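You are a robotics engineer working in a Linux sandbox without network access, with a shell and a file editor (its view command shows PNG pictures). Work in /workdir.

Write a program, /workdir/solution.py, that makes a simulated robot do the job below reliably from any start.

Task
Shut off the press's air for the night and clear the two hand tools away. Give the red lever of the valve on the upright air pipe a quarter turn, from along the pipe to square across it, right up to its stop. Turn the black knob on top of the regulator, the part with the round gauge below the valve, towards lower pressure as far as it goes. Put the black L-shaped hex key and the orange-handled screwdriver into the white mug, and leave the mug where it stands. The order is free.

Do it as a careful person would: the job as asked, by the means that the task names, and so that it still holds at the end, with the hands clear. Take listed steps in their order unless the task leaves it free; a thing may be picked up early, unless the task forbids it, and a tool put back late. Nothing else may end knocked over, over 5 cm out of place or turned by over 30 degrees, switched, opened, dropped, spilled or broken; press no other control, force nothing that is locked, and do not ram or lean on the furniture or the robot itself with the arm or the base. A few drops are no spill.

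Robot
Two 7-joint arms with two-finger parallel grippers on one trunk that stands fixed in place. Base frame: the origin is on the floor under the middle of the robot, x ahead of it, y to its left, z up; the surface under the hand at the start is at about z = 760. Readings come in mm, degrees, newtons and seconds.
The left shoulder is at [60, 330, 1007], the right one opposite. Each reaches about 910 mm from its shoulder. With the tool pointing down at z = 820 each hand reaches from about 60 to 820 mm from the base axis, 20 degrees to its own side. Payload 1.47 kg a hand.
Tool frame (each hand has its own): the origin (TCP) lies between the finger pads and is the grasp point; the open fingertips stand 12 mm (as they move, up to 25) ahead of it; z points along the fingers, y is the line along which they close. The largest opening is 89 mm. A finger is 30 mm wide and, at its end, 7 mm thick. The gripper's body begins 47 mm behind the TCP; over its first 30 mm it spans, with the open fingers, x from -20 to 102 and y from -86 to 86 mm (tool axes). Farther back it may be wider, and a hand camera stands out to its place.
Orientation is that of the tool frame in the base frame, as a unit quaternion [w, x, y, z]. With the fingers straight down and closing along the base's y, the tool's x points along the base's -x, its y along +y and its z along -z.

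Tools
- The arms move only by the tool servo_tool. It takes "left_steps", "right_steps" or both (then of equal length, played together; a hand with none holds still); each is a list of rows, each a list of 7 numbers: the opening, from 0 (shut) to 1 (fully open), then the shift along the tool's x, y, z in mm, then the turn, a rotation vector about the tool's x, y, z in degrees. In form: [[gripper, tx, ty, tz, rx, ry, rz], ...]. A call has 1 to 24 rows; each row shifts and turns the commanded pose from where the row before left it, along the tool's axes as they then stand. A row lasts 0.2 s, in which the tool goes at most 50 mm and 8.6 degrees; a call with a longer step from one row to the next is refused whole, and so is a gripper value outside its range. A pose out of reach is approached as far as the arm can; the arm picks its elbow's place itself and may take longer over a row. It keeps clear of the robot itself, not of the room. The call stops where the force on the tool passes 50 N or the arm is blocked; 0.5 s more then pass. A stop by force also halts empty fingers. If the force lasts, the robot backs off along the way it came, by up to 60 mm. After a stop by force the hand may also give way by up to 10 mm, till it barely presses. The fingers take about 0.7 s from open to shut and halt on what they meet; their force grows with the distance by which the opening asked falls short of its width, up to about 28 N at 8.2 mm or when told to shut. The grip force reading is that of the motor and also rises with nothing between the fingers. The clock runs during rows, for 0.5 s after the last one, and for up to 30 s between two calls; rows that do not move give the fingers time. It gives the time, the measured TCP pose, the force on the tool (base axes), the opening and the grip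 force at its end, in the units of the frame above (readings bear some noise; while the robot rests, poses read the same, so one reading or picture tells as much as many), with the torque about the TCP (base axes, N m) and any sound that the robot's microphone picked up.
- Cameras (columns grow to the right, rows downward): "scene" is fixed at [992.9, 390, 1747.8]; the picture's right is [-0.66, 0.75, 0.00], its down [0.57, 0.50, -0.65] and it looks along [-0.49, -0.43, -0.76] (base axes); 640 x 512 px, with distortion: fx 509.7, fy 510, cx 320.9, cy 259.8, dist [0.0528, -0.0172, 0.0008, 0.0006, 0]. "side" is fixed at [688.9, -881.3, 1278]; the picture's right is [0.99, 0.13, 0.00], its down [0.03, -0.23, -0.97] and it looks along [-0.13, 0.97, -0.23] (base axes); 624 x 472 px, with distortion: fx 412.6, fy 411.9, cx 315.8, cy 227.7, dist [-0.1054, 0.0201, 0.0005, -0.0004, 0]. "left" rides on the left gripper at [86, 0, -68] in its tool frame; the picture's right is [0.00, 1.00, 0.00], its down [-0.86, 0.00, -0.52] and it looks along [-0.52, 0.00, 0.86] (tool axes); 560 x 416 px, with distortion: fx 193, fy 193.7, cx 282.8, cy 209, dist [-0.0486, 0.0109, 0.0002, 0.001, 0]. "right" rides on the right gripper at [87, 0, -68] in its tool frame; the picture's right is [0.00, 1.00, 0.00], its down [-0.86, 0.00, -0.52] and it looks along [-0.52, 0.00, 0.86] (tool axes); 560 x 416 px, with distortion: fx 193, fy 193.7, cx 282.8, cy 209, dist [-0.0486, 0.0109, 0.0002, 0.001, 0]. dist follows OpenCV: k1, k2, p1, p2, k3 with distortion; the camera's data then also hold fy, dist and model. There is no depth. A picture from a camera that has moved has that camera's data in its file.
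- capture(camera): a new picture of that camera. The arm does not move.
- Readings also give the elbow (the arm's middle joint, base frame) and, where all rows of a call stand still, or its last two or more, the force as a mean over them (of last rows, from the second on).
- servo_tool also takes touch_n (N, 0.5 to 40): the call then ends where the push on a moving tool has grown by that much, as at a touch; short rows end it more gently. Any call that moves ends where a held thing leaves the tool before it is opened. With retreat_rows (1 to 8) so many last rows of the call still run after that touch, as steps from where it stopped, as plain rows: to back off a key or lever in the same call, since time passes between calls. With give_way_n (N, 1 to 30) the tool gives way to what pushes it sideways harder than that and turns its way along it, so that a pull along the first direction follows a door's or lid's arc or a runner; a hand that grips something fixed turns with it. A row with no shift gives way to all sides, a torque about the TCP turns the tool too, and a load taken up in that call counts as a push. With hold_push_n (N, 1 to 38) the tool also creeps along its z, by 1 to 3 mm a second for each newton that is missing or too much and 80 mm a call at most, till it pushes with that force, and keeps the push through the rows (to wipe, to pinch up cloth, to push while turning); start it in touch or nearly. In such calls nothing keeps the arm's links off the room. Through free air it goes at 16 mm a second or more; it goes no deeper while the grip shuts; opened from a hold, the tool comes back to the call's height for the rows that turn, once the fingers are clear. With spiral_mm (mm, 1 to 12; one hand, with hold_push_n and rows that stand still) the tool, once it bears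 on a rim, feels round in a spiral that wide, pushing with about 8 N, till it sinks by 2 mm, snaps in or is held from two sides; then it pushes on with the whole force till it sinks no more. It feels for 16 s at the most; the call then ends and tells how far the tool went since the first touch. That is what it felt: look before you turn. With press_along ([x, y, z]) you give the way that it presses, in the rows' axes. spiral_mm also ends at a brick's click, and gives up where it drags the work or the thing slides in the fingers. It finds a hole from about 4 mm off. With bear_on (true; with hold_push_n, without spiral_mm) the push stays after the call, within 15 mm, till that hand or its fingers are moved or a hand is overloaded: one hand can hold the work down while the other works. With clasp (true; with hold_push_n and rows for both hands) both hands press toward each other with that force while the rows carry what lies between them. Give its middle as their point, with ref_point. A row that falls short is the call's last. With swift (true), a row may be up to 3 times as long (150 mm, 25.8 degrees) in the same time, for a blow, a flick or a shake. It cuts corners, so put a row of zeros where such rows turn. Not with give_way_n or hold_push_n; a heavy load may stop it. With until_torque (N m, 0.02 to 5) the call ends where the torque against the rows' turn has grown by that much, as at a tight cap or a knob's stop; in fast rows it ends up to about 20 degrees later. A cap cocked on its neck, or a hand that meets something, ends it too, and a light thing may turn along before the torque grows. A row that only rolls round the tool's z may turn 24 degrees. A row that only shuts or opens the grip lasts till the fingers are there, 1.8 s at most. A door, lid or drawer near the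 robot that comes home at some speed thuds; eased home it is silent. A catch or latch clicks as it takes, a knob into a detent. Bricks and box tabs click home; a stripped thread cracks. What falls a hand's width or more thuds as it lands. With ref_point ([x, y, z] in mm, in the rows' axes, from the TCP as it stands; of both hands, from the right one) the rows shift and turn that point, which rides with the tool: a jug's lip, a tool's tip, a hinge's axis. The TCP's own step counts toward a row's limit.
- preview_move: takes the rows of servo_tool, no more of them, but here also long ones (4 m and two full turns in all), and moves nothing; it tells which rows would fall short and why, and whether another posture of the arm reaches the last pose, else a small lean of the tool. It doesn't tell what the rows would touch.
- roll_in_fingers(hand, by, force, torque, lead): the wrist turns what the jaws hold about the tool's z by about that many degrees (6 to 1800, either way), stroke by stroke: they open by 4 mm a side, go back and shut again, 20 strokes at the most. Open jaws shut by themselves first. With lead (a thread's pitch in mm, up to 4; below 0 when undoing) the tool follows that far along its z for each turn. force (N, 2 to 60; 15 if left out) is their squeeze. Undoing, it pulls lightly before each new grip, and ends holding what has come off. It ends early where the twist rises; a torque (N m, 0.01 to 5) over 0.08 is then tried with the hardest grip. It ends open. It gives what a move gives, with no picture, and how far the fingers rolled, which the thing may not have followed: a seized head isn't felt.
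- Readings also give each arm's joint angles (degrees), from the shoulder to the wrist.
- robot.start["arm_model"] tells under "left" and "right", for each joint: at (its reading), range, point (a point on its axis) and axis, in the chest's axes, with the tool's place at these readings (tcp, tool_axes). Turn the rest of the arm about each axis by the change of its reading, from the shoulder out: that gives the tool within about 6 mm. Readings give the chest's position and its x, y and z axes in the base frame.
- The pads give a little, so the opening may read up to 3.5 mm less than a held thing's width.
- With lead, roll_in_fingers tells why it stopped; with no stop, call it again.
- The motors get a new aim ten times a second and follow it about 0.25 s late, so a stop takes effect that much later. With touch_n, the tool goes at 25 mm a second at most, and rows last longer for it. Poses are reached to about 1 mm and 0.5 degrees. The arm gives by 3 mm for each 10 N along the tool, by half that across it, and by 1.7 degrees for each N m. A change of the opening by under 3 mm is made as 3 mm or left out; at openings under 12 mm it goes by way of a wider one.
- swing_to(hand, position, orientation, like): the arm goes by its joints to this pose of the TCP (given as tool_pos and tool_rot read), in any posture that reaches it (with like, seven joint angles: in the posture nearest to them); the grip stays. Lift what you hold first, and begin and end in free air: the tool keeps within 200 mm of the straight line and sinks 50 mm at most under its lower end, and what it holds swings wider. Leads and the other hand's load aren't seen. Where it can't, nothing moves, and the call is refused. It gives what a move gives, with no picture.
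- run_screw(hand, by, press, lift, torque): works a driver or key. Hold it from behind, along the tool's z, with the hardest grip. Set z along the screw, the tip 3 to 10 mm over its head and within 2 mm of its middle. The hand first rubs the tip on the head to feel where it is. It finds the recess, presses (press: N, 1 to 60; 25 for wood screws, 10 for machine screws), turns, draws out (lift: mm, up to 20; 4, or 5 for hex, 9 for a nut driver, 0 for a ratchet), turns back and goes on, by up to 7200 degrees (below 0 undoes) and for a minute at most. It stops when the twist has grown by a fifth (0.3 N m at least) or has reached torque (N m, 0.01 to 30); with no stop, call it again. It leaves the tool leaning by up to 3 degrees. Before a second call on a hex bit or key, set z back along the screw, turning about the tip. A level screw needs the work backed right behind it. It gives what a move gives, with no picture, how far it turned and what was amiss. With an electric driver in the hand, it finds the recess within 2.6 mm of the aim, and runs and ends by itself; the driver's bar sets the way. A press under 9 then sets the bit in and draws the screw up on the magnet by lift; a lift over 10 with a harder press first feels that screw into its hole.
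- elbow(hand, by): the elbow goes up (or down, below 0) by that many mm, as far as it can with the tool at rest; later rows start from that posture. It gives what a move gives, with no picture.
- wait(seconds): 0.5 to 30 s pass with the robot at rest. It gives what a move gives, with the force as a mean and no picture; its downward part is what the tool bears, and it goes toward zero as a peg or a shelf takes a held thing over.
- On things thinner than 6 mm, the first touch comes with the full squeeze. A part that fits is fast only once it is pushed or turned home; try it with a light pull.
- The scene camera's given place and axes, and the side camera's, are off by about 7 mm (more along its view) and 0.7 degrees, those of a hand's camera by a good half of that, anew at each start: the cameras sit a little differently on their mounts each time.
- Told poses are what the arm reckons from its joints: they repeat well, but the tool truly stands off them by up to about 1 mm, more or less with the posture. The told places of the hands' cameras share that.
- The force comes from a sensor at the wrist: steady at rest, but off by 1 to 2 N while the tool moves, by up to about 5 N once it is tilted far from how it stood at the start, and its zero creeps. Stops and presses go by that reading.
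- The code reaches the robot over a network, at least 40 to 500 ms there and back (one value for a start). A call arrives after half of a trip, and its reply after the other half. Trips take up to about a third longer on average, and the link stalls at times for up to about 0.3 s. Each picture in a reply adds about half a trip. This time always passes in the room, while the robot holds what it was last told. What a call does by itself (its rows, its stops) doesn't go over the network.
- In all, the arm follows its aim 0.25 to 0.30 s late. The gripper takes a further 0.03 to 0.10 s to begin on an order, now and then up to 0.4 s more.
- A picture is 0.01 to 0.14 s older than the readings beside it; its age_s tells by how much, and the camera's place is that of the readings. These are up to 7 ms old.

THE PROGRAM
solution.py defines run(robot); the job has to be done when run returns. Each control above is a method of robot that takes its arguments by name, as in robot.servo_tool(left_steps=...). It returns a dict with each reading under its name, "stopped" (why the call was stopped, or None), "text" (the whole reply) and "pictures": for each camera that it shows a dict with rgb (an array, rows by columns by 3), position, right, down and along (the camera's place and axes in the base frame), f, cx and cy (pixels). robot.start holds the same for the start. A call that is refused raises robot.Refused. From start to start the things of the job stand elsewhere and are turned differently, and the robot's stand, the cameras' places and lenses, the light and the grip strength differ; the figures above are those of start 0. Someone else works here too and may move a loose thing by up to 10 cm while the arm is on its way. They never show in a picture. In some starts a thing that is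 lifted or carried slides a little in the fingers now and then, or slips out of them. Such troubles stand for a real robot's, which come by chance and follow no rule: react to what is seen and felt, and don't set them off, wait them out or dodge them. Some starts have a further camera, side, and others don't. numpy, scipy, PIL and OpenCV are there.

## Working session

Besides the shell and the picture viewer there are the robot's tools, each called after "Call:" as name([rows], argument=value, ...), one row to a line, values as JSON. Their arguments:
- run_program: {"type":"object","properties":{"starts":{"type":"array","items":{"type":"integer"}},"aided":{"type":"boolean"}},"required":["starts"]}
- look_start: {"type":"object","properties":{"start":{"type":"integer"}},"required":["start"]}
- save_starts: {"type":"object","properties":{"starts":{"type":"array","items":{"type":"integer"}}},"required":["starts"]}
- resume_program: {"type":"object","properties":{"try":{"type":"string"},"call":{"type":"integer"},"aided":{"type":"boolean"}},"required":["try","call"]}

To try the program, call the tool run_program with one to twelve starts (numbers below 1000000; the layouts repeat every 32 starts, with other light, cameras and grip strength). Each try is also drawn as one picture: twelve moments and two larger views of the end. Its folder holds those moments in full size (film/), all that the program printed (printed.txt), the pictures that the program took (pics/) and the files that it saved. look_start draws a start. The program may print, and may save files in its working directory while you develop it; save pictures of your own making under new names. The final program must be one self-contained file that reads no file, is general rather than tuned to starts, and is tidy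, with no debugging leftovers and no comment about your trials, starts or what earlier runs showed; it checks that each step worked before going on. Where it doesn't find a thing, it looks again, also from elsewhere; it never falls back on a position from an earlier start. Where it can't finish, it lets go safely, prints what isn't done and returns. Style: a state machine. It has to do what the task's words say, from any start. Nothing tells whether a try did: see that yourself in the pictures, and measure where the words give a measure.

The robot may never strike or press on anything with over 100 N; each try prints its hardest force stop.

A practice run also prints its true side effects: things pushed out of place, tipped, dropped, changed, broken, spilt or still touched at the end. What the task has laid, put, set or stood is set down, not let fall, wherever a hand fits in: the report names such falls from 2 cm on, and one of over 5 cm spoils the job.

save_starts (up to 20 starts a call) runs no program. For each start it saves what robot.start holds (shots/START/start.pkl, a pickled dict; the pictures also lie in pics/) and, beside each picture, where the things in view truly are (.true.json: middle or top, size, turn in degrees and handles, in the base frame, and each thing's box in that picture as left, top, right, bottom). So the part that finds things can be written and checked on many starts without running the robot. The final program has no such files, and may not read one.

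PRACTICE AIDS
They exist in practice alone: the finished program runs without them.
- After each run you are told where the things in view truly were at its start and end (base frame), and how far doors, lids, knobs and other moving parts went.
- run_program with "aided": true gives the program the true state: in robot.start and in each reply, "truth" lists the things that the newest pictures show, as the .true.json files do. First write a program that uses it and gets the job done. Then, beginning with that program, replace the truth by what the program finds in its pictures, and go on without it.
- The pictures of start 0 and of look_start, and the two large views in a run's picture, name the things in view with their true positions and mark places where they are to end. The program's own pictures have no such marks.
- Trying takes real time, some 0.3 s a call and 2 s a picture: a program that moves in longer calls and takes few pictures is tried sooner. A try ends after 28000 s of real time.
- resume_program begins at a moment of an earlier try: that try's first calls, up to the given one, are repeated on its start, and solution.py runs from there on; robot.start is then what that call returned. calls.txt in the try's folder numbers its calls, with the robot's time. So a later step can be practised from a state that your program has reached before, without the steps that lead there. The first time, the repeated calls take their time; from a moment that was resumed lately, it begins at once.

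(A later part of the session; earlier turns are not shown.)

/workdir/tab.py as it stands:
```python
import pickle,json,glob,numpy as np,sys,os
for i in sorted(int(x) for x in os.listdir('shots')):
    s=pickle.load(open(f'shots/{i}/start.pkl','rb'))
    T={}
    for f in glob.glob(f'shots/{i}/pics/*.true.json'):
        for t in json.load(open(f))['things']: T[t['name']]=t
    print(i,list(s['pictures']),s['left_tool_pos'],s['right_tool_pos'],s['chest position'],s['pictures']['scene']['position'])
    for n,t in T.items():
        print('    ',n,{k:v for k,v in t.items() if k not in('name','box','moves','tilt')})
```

View /workdir/v/sc0.png

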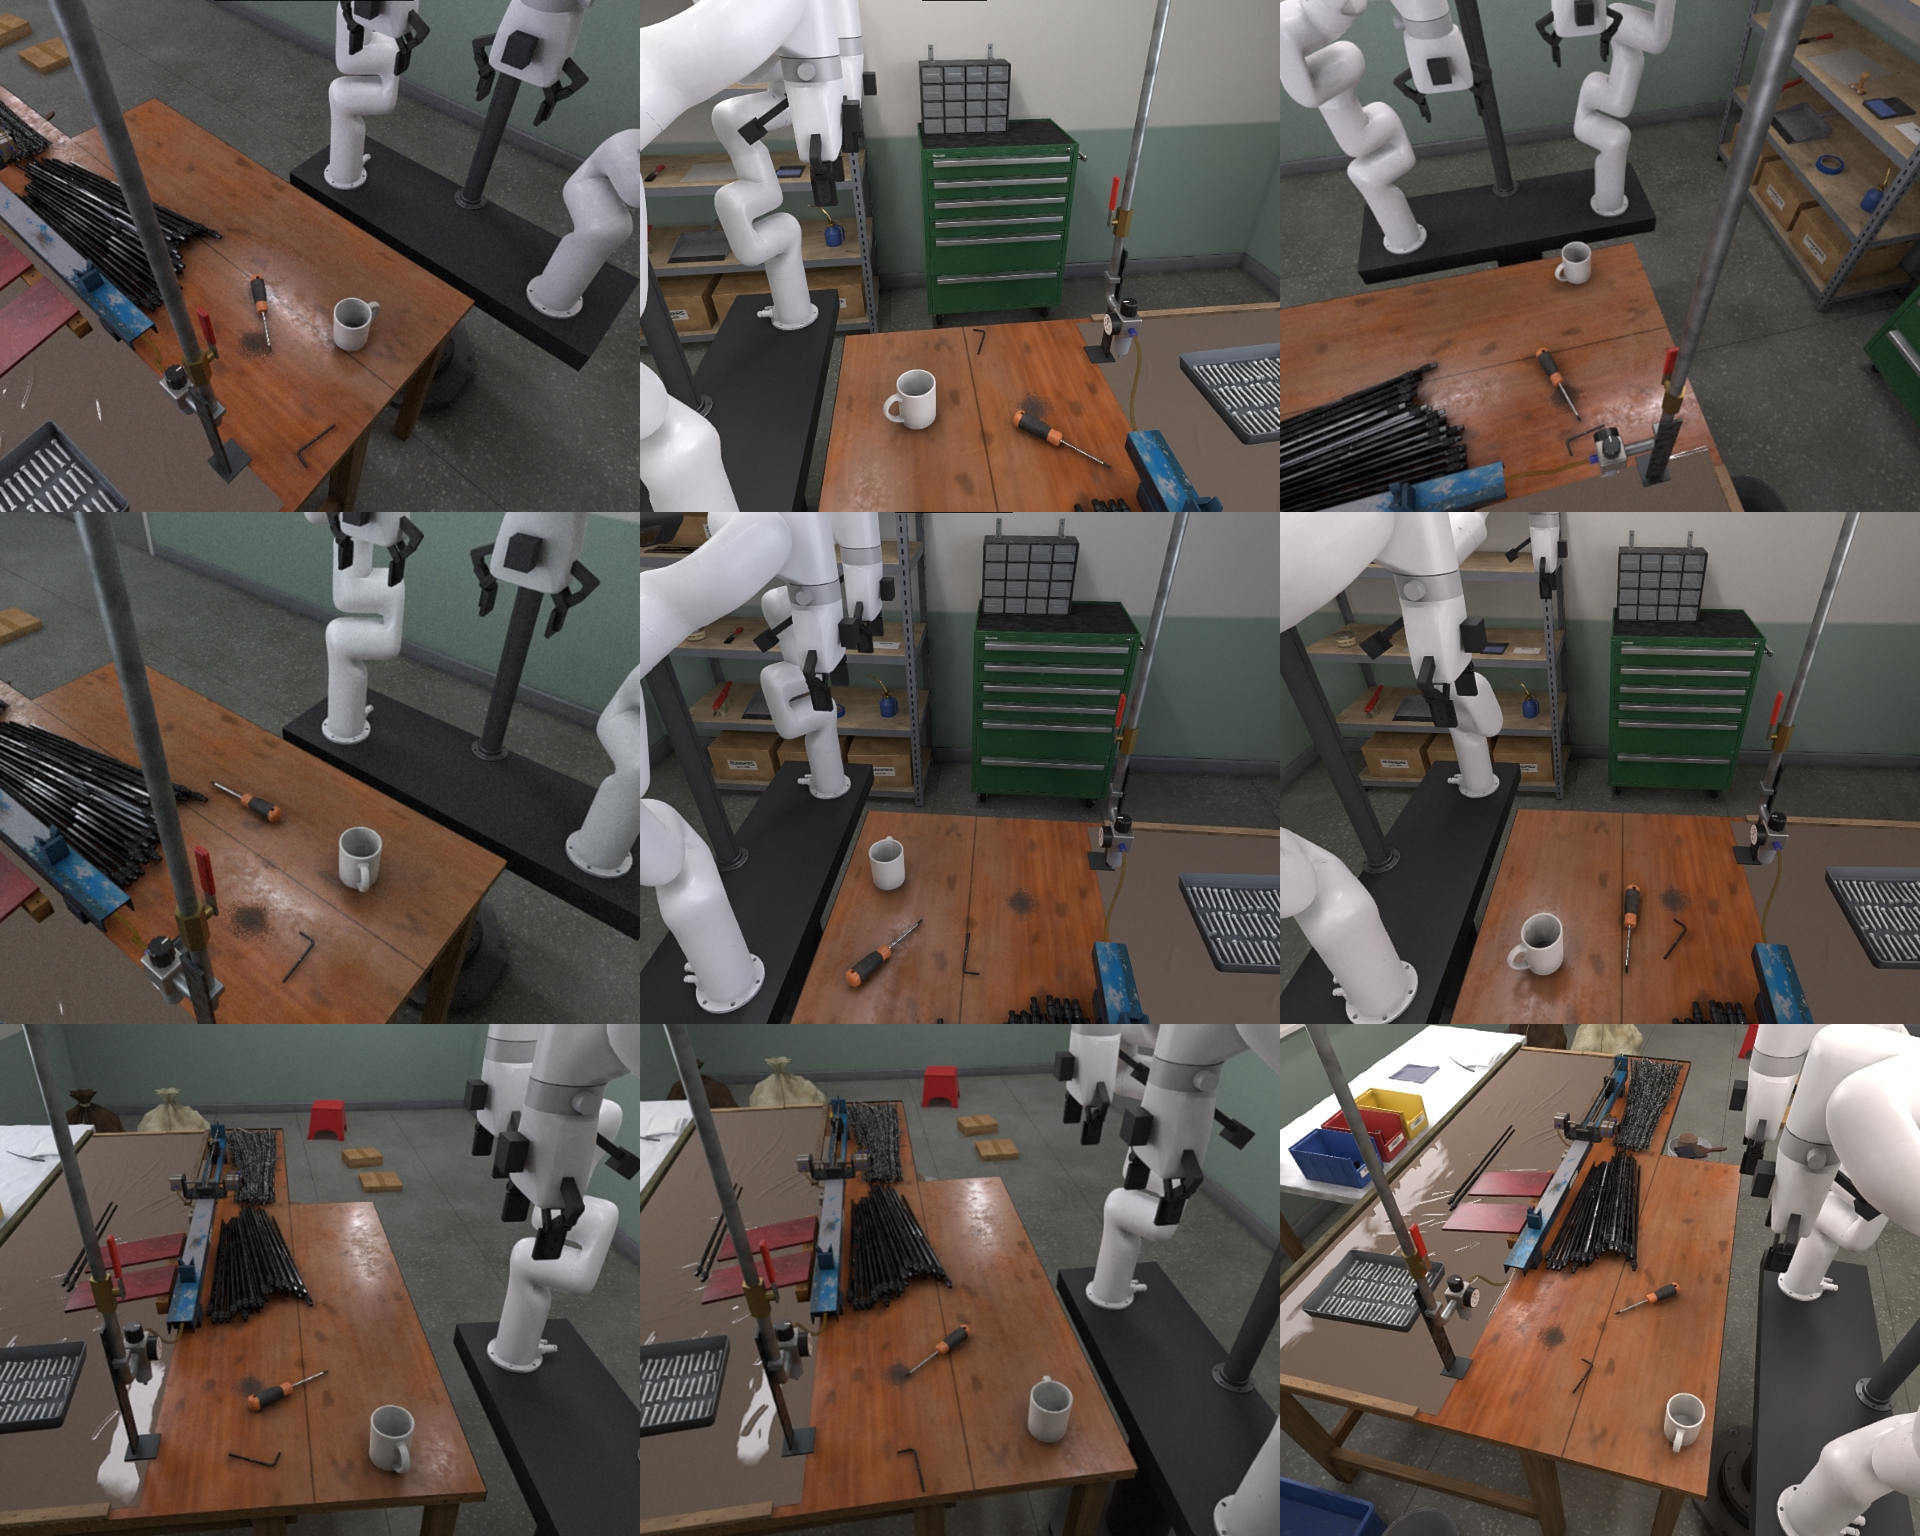

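View /workdir/v/sc1.png

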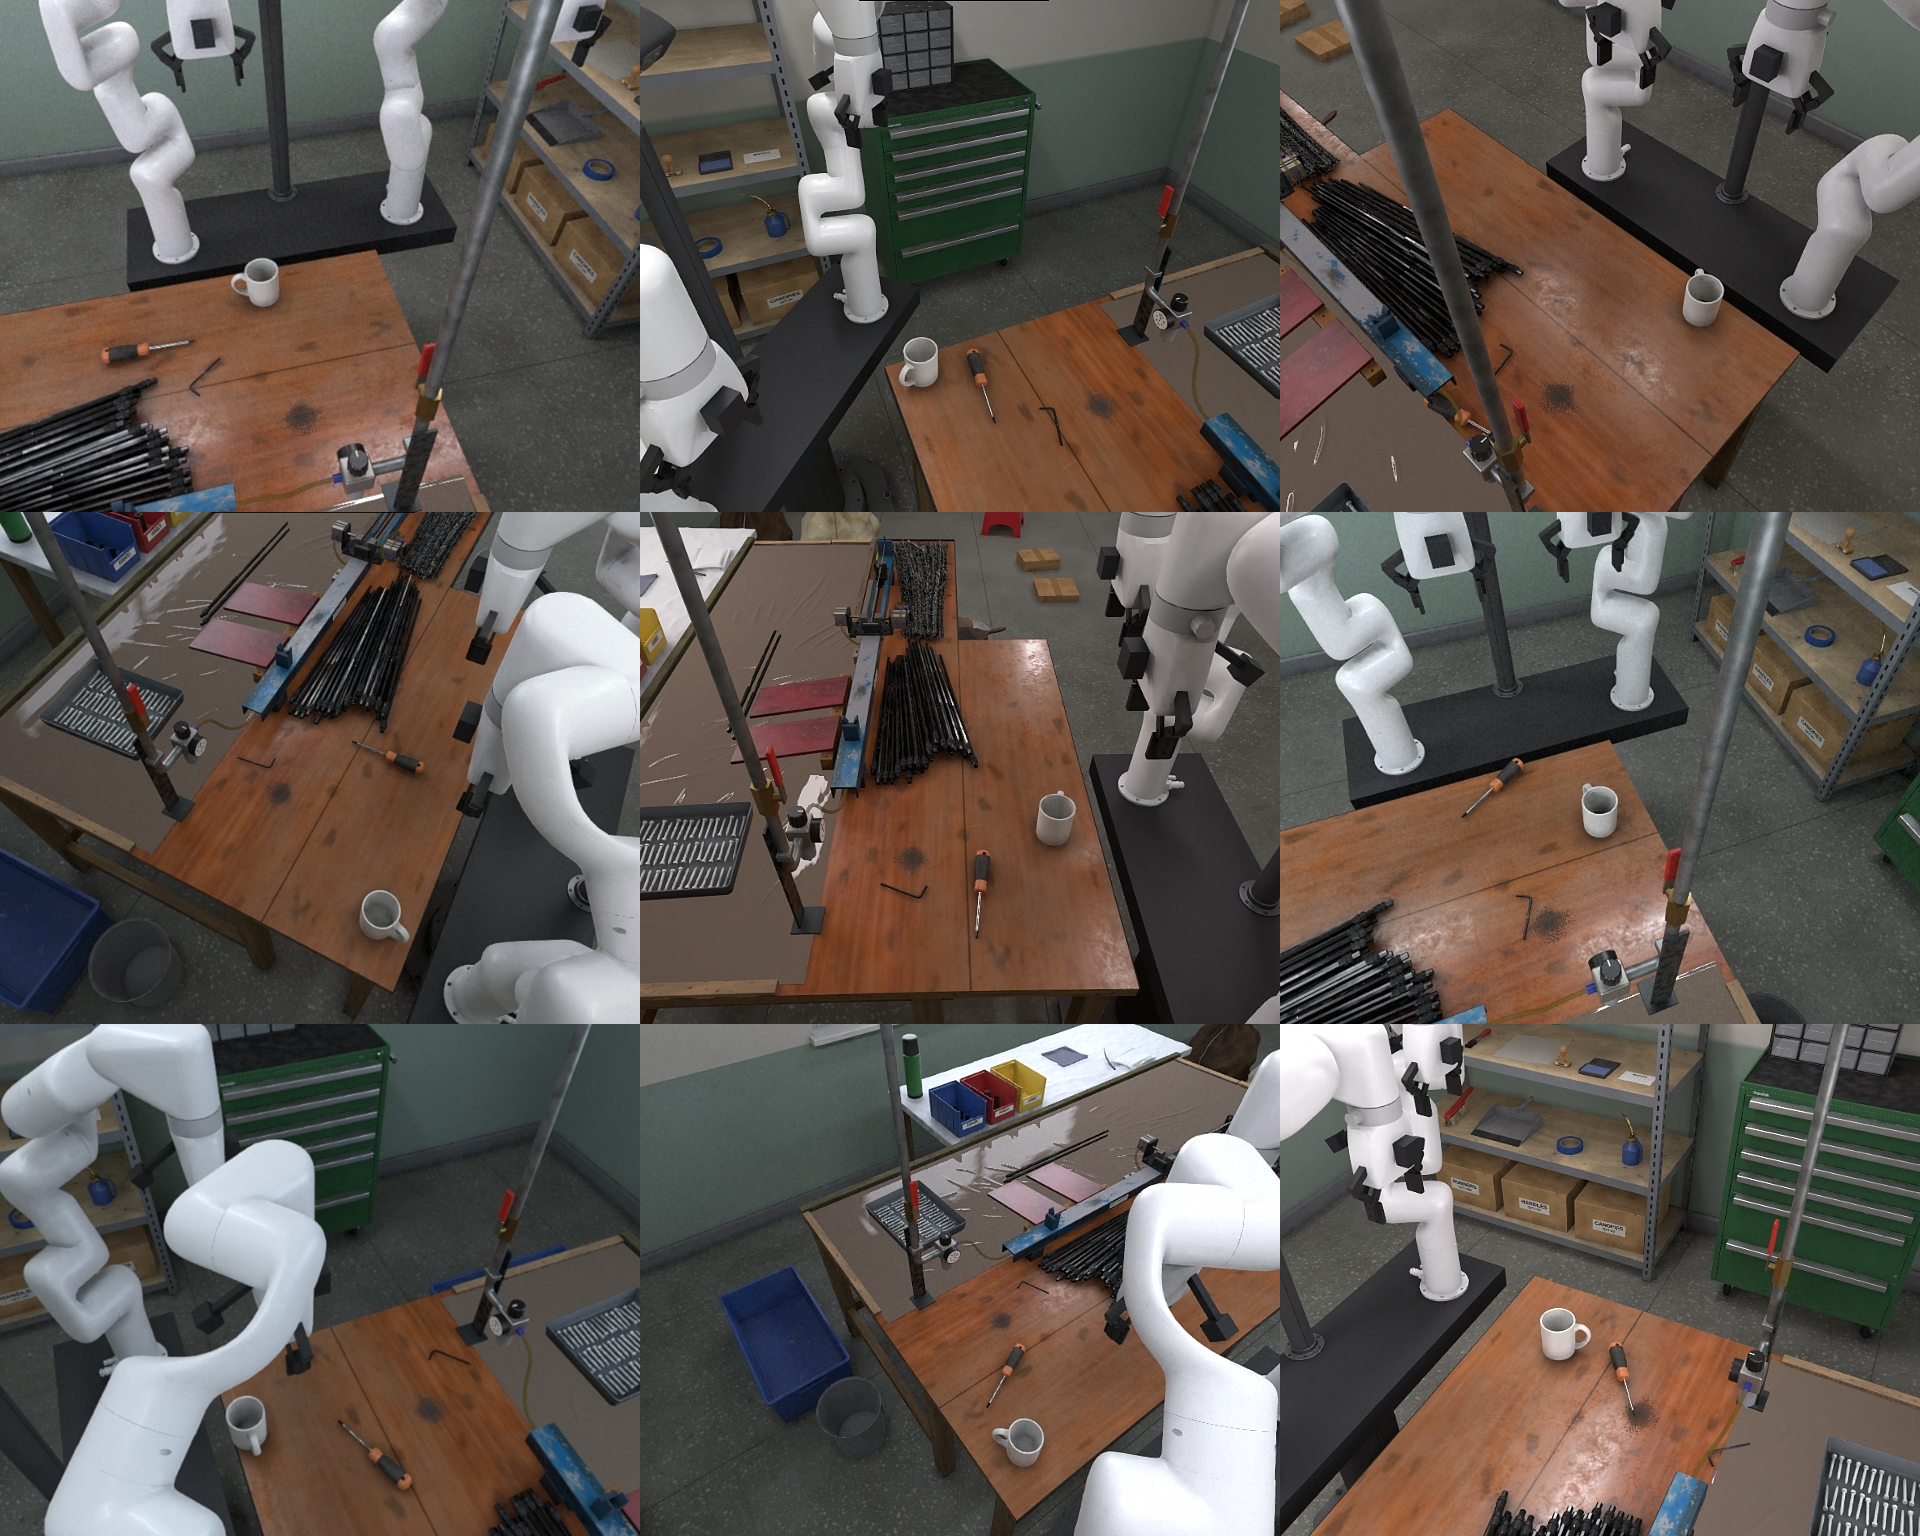

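```bash
cd /workdir; python3 tab.py | cut -c1-200 | sed -n 94,103p
```

```text
     hex key {'centre': [755.0, 48.0, 762.0], 'size': [95.0, 36.0, 5.0], 'yaw': 132.0, 'foot_top_z': [760.0, 765.0], 'handles': [[773.0, 51.0, 762.0]]}
     mug {'centre': [248.0, 25.0, 807.0], 'size': [116.0, 78.0, 95.0], 'yaw': -90.0, 'foot_top_z': [760.0, 855.0], 'handles': [[249.0, -29.0, 815.0]]}
     cross screwdriver {'centre': [478.0, -95.0, 775.0], 'size': [204.0, 34.0, 31.0], 'yaw': 112.0, 'foot_top_z': [760.0, 791.0], 'handles': [[499.0, -148.0, 775.0]]}
16 ['scene', 'right', 'left', 'side'] [255.5, 193.9, 1304.5] [317.2, -42.6, 1306.1] [-0.1, -0.1, 1007.0] [  88.1  618.7 1828.5]
     red air valve {'centre': [821.0, 250.0, 1179.0], 'handles': [[821.0, 250.0, 1195.0]], 'axis': [-1.0, 0.0, 0.0], 'pivot': [821.0, 250.0, 1125.0], 'now': 0.0, 'shut_open': [90.0, 0.0]}
     pressure knob {'centre': [850.0, 155.0, 971.0], 'handles': [[850.0, 155.0, 973.0]], 'axis': [0.0, 0.0, -1.0], 'pivot': [850.0, 155.0, 956.0], 'now': 200.0, 'shut_open': [0.0, 320.0]}
     hex key {'centre': [681.0, -51.0, 762.0], 'size': [95.0, 36.0, 5.0], 'yaw': 22.0, 'foot_top_z': [760.0, 765.0], 'handles': [[678.0, -69.0, 762.0]]}
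     mug {'centre': [335.0, 306.0, 807.0], 'size': [116.0, 78.0, 95.0], 'yaw': 39.0, 'foot_top_z': [760.0, 855.0], 'handles': [[376.0, 340.0, 815.0]]}
     cross screwdriver {'centre': [496.0, 209.0, 775.0], 'size': [204.0, 34.0, 31.0], 'yaw': 115.0, 'foot_top_z': [760.0, 791.0], 'handles': [[520.0, 158.0, 775.0]]}
17 ['scene', 'right', 'left', 'side'] [218.1, 234.4, 1342.8] [318.2, -32.6, 1304.5] [-0.0, -0.0, 1007.0] [1017.8 -733.6 1928.6]
```

View /workdir/v/sc2.png

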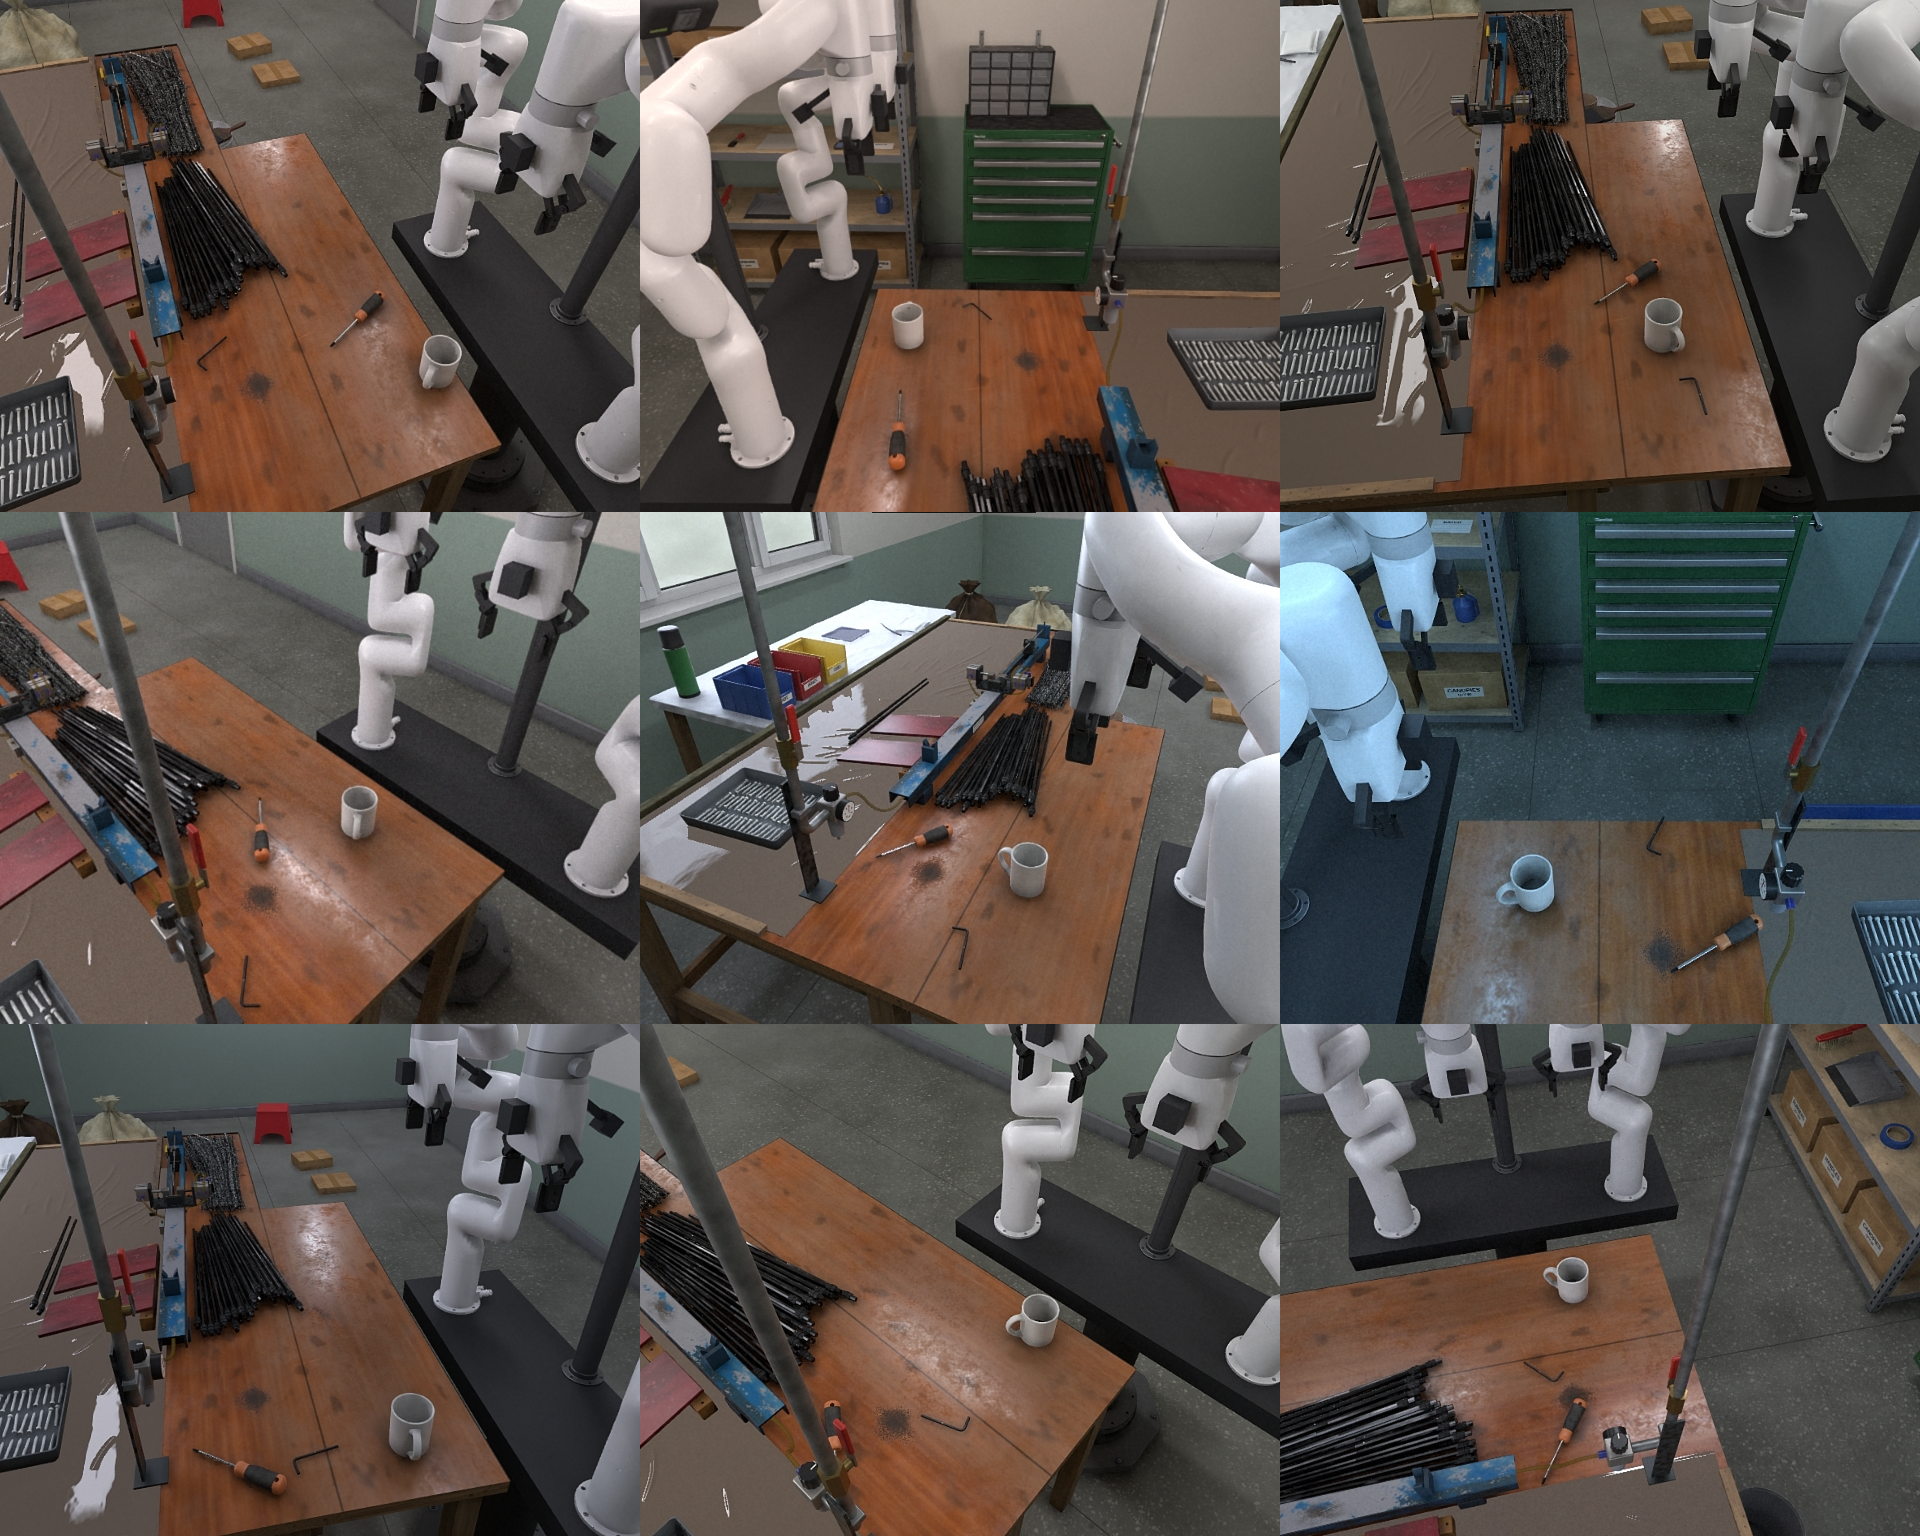

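```bash
cd /workdir; python3 -c "
from PIL import Image
im=Image.new('RGB',(560*3,416*3))
for j,(i,c) in enumerate([(10,'left'),(10,'right'),(17,'left'),(17,'right'),(11,'left'),(11,'right'),(25,'right'),(9,'left'),(9,'right')]):
    im.paste(Image.open(f'shots/{i}/pics/000_{c}.png'),(560*(j%3),416*(j//3)))
im.save('v/h.png')
"; python3 -c "import scipy,cv2,numpy;print(scipy.__version__,cv2.__version__,numpy.__version__)"; pip list 2>/dev/null; which gcc g++ cc
```

```text
1.16.1 4.12.0 2.3.5which: no gcc in (/usr/local/sbin:/usr/local/bin:/usr/sbin:/usr/bin:/sbin:/bin)
which: no g++ in (/usr/local/sbin:/usr/local/bin:/usr/sbin:/usr/bin:/sbin:/bin)
which: no cc in (/usr/local/sbin:/usr/local/bin:/usr/sbin:/usr/bin:/sbin:/bin)
```

View /workdir/v/h.png

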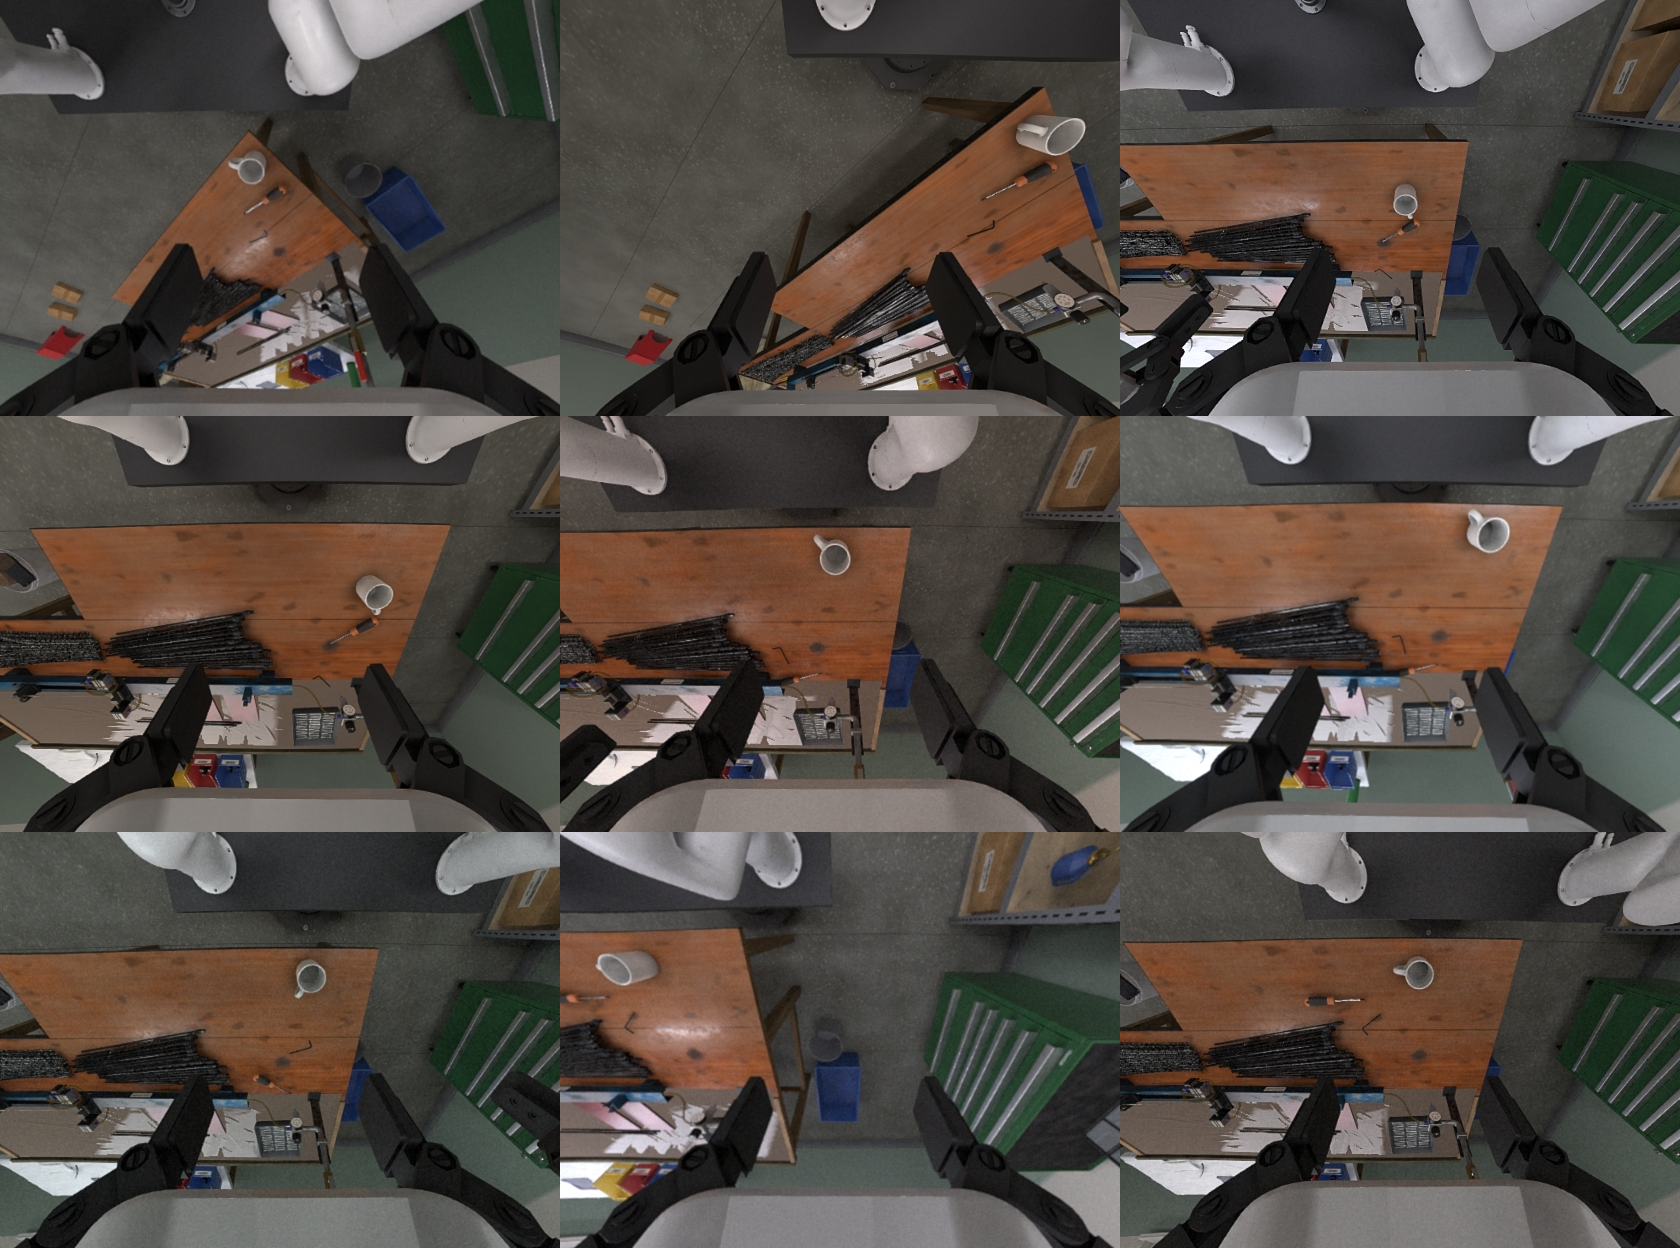

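```bash
mkdir -p /workdir/dev; cd /workdir; cat > dev/base.py <<'E'
import numpy as np, pickle, time
from scipy.spatial.transform import Rotation as Rot
def unit(v):
    v=np.asarray(v,float); return v/np.linalg.norm(v)
def rot(axis,deg): return Rot.from_rotvec(unit(axis)*np.radians(deg)).as_matrix()
def q2R(q): return Rot.from_quat([q[1],q[2],q[3],q[0]]).as_matrix()
def R2q(R):
    x,y,z,w=Rot.from_matrix(R).as_quat(); return [float(w),float(x),float(y),float(z)]
def frame(z,x):
    z=unit(z); x=np.asarray(x,float); x=unit(x-z*(x@z)); return np.column_stack([x,np.cross(z,x),z])
class B:
    def __init__(s,robot):
        s.r=robot; s.last=robot.start; s.g={h:robot.start[h+'_width']/89 for h in('left','right')}; s.log=[]
    def pose(s,h): return np.array(s.last[h+'_tool_pos']),q2R(s.last[h+'_tool_rot'])
    def rows(s,h,p,R,g,mm=40,deg=8,frm=None):
        p0,R0=frm or s.pose(h)
        rv=Rot.from_matrix(R0.T@R).as_rotvec()
        n=int(max(1,np.ceil(np.linalg.norm(p-p0)/mm),np.ceil(np.degrees(np.linalg.norm(rv))/deg)))
        out=[];Rk=R0
        for i in range(n):
            out.append([float(g),*map(float,Rk.T@(p-p0)/n),*map(float,np.degrees(rv)/n)])
            Rk=Rk@Rot.from_rotvec(rv/n).as_matrix()
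        return out
    def go(s,h,p,R=None,g=None,mm=40,deg=8,**kw):
        p=np.array(p,float)
        if R is None: R=s.pose(h)[1]
        if g is not None: s.g[h]=g
        rows=s.rows(h,p,R,min(1,s.g[h]),mm,deg)
        for i in range(0,len(rows),24):
            t=time.time()
            s.last=s.r.servo_tool(**{h+'_steps':rows[i:i+24]},**kw)
            s.show(h,'go')
            if s.last['stopped']: break
        return s.last
    def show(s,h,tag=''):
        l=s.last
        print(tag,h,'t',l['time_s'],l[h+'_tool_pos'],'q',l[h+'_joint angles'],'F',l[h+'_ft_force'],'T',l[h+'_torque'],'w',l[h+'_width'],l[h+'_finger_force'],l['stopped'],list(l.get('pictures',{})))
    def cap(s,c,name):
        r=s.r.capture(camera=c)
        pickle.dump((r['pictures'][c],{k:v for k,v in s.last.items() if k!='pictures'}),open(name+'.pkl','wb'))
        return r
E
cat > dev/e1.py <<'E'
def run(robot):
    b=B(robot)
    r=b.go('left',[600,120,1200],frame([1,-0.25,0],[0,0,1]))
    print(r['text'])
    r=b.cap('left','a1'); print(r['text'], list(r))
    b.go('left',[740,75,1190],frame([1,-0.25,0],[0,0,1])); b.cap('left','a2')
    b.go('left',[760,150,1170],frame([1,-0.6,0],[0,0,1])); b.cap('left','a3')
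    b.go('left',[500,250,1100],frame([1,-0.3,0],[0,0,1]))
    b.go('right',[650,-110,1020],frame([1,0.35,-0.2],[0,0,1])); b.cap('right','a4')
    b.go('right',[790,-66,990],frame([1,0.35,-0.2],[0,0,1])); b.cap('right','a5'); b.cap('scene','a5s'); b.cap('side','a5t')
    b.go('right',[820,-56,1020],frame([1,0.35,-0.5],[0,0,1])); b.cap('right','a6')
    b.go('right',[760,-76,920],frame([1,0.35,0.1],[0,0,1])); b.cap('right','a7')
    b.go('right',[600,-140,950],frame([1,0.35,-0.5],[0,0,1]))
    b.go('right',[570,-150,860],frame([0,0,-1],[-1,0,0])); b.cap('right','a8')
    b.go('right',[490,46,920],frame([0,0,-1],[-1,0,0])); b.cap('right','a9')
    b.go('right',[450,-150,1000],frame([0,0,-1],[-1,0,0]))
    b.go('left',[690,158,830],frame([0.3,0,-1],[1,0,0])); b.cap('left','a10')
    print(robot.preview_move(left_steps=[[1,0,0,0,0,0,170],[1,0,0,0,0,0,100],[1,0,0,-200,0,0,0],[1,0,500,0,0,0,0]]))
E
cat dev/base.py dev/e1.py > solution.py
```

```text
(no output)
```

Call:
run_program(starts=[0])

```text
start 0: the program ran to its end; ended at 48 s after 26 calls; force stops 1, the hardest at 71 N; side effects: none; picture: runs/003_start0/film.png
truly, at the start (base frame, mm): red air valve middle [821.0, 50.0, 1179.0], turned to 0.0 degrees (shut 90.0, open 0.0); pressure knob middle [850.0, -45.0, 971.0], turned to 200.0 degrees (shut 0.0, open 320.0); hex key middle [715.0, 158.0, 762.0], turned -12.0 degrees; mug middle [473.0, 50.0, 807.0], turned 166.0 degrees; cross screwdriver middle [581.0, -139.0, 775.0], turned 55.0 degrees
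truly, at the end (base frame, mm): red air valve middle [821.0, 50.0, 1179.0], turned to 0.0 degrees (shut 90.0, open 0.0); pressure knob middle [850.0, -45.0, 971.0], turned to 200.0 degrees (shut 0.0, open 320.0); hex key middle [715.0, 158.0, 762.0], turned -12.0 degrees; mug middle [473.0, 50.0, 807.0], turned 166.0 degrees; cross screwdriver middle [581.0, -139.0, 775.0], turned 55.0 degrees; white spring guide middle [1039.0, -56.0, 768.0], turned -89.0 degrees; white spring guide middle [1054.0, -53.0, 768.0], turned -87.0 degrees; white spring guide middle [1069.0, -55.0, 768.0], turned -86.0 degrees
truly, parts that move: red air valve turns from 90 (shut) to 0 (open) degrees: 0 at the start, 0 to 0 on the way, 0 at the end; pressure knob turns from 0 (shut) to 320 (open) degrees: 200 at the start, 200 to 200 on the way, 200 at the end; gauge needle turns from 0 (shut) to 270 (open) degrees: 135 at the start, 135 to 135 on the way, 135 at the end
 of: [150.0, -310.0]
chest position: [-0.0, -0.0, 1007.0]
chest axes: [[1.0, -0.0001, 0.0], [0.0001, 1.0, 0.0], [0.0, 0.0, 1.0]]
taken ['stopped', 'text', 'taken', 'pictures']
go left t 8.3 [740.0, 75.6, 1189.6] q [59.8, 29.4, -48.0, 104.9, 3.1, -34.8, 19.1] F [-0.8, -0.9, 1.6] T [0.05, 0.22, 0.15] w 88.8 0.0 None []
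go left t 11.1 [760.7, 148.0, 1170.2] q [22.7, 32.0, -29.6, 93.0, -44.4, -51.0, 49.6] F [-0.7, -0.5, 0.9] T [0.07, 0.12, 0.11] w 88.8 0.0 None []
go left t 14.0 [499.6, 249.0, 1100.0] q [37.1, -14.2, -33.7, 167.6, -13.8, -64.6, -2.2] F [-0.6, -0.8, 1.4] T [0.06, 0.2, 0.13] w 88.8 0.0 None []
go right t 19.4 [649.9, -109.1, 1020.2] q [88.9, 17.6, -70.1, 122.1, 173.5, 28.0, -158.0] F [-0.6, 1.3, 0.9] T [-0.11, 0.11, -0.23] w 88.8 0.0 None []
go right t 21.6 [789.5, -66.7, 989.3] q [61.1, 49.4, -53.1, 86.7, 165.7, 23.1, -129.8] F [-0.4, 0.8, 0.6] T [-0.08, 0.07, -0.17] w 88.8 0.0 None []
go right t 25.6 [820.2, -56.5, 1020.1] q [54.8, 52.3, -48.3, 73.9, 102.1, 14.1, -68.9] F [-0.2, 1.1, 0.8] T [-0.12, 0.08, -0.18] w 88.8 0.0 None []
go right t 29.4 [764.2, -74.0, 928.9] q [-0.4, 65.3, 31.7, 92.8, -6.9, -64.8, -25.0] F [-1.1, 1.2, 1.5] T [-0.09, 0.21, -0.27] w 88.8 0.1 stopped in row 4 (right hand): the force on the tool passed its limit at 71 N (the readings are from after the stop); the commanded pose is now the measured one []
go right t 32.5 [600.7, -139.8, 951.6] q [-15.3, 17.3, 39.6, 144.4, 11.7, -44.1, -17.0] F [-0.2, 1.0, 0.6] T [-0.11, 0.07, -0.17] w 88.8 0.0 None []
go right t 38.4 [569.5, -150.0, 858.9] q [-42.4, 61.0, 83.7, 104.4, -62.6, 77.5, -122.5] F [-0.2, 0.2, 0.6] T [-0.03, -0.03, 0.0] w 88.8 0.1 None []
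go right t 40.9 [489.7, 46.0, 919.6] q [-14.6, 56.6, 83.8, 92.6, -56.7, 83.4, -105.7] F [0.2, 0.1, 0.1] T [-0.02, -0.01, -0.01] w 88.8 0.0 None []
go right t 43.5 [450.0, -150.0, 1000.1] q [-59.4, 56.0, 112.4, 117.1, -50.1, 91.1, -115.1] F [-0.2, 0.2, 0.2] T [-0.03, -0.02, 0.0] w 88.8 0.1 None []
go left t 47.1 [690.1, 159.8, 829.4] q [47.0, 40.5, -36.2, 97.4, 29.4, 35.2, -1.1] F [-0.4, -0.4, 0.3] T [0.05, -0.04, 0.0] w 88.8 0.0 None []
{'stopped': None, 'text': 'left hand would fall short: row 2, 3, 4 (row 2: joint 7 at its end (1 is at the shoulder); short by 0.0 mm and 37.0 degrees; no clear posture reaches the last pose from here)', 'left hand would fall short': 'row 2, 3, 4 (row 2: joint 7 at its end (1 is at the shoulder); short by 0.0 mm and 37.0 degrees; no clear posture reaches the last pose from here)', 'pictures': {}}
```

```bash
cd /workdir; ls -R runs/003_start0 | head -80; cat runs/003_start0/calls.txt | cut -c1-150; python3 -c "
from PIL import Image
import pickle
im=Image.new('RGB',(840*2,624*3))
for j,n in enumerate(['a2','a3','a4','a5','a6','a7']):
    p=pickle.load(open(f'runs/003_start0/{n}.pkl','rb'))[0]
    im.paste(Image.fromarray(p['rgb']).resize((840,624),Image.LANCZOS),(840*(j%2),624*(j//2)))
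im.save('v/h.png')
"
```

```text
runs/003_start0:
a1.pkl
a10.pkl
a2.pkl
a3.pkl
a4.pkl
a5.pkl
a5s.pkl
a5t.pkl
a6.pkl
a7.pkl
a8.pkl
a9.pkl
calls.txt
film
film.png
pics
printed.txt
solution.py

runs/003_start0/film:
00_0s.png
01_6s.png
02_6s.png
03_11s.png
04_19s.png
05_22s.png
06_22s.png
07_29s.png
08_38s.png
09_43s.png
10_43s.png
11_48s.png

runs/003_start0/pics:
000_left.json
000_left.png
000_right.json
000_right.png
000_scene.json
000_scene.png
000_side.json
000_side.png
003_left.json
003_left.png
005_left.json
005_left.png
007_left.json
007_left.png
012_right.json
012_right.png
014_right.json
014_right.png
015_scene.json
015_scene.png
016_side.json
016_side.png
018_right.json
018_right.png
021_right.json
021_right.png
025_right.json
025_right.png
027_right.json
027_right.png
031_left.json
031_left.png
1 6.2 s servo_tool
2 6.5 s capture
3 8.3 s servo_tool
4 8.7 s capture
5 11.1 s servo_tool
6 11.4 s capture
7 14.0 s servo_tool
8 19.4 s servo_tool
9 19.7 s capture
10 21.6 s servo_tool
11 22.0 s capture
12 22.5 s capture
13 23.0 s capture
14 25.6 s servo_tool
15 26.0 s capture
16 29.4 s servo_tool
17 29.7 s capture
18 32.5 s servo_tool
19 38.4 s servo_tool
20 38.7 s capture
21 40.9 s servo_tool
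22 41.2 s capture
23 43.5 s servo_tool
24 47.1 s servo_tool
25 47.4 s capture
26 47.9 s preview_move
```

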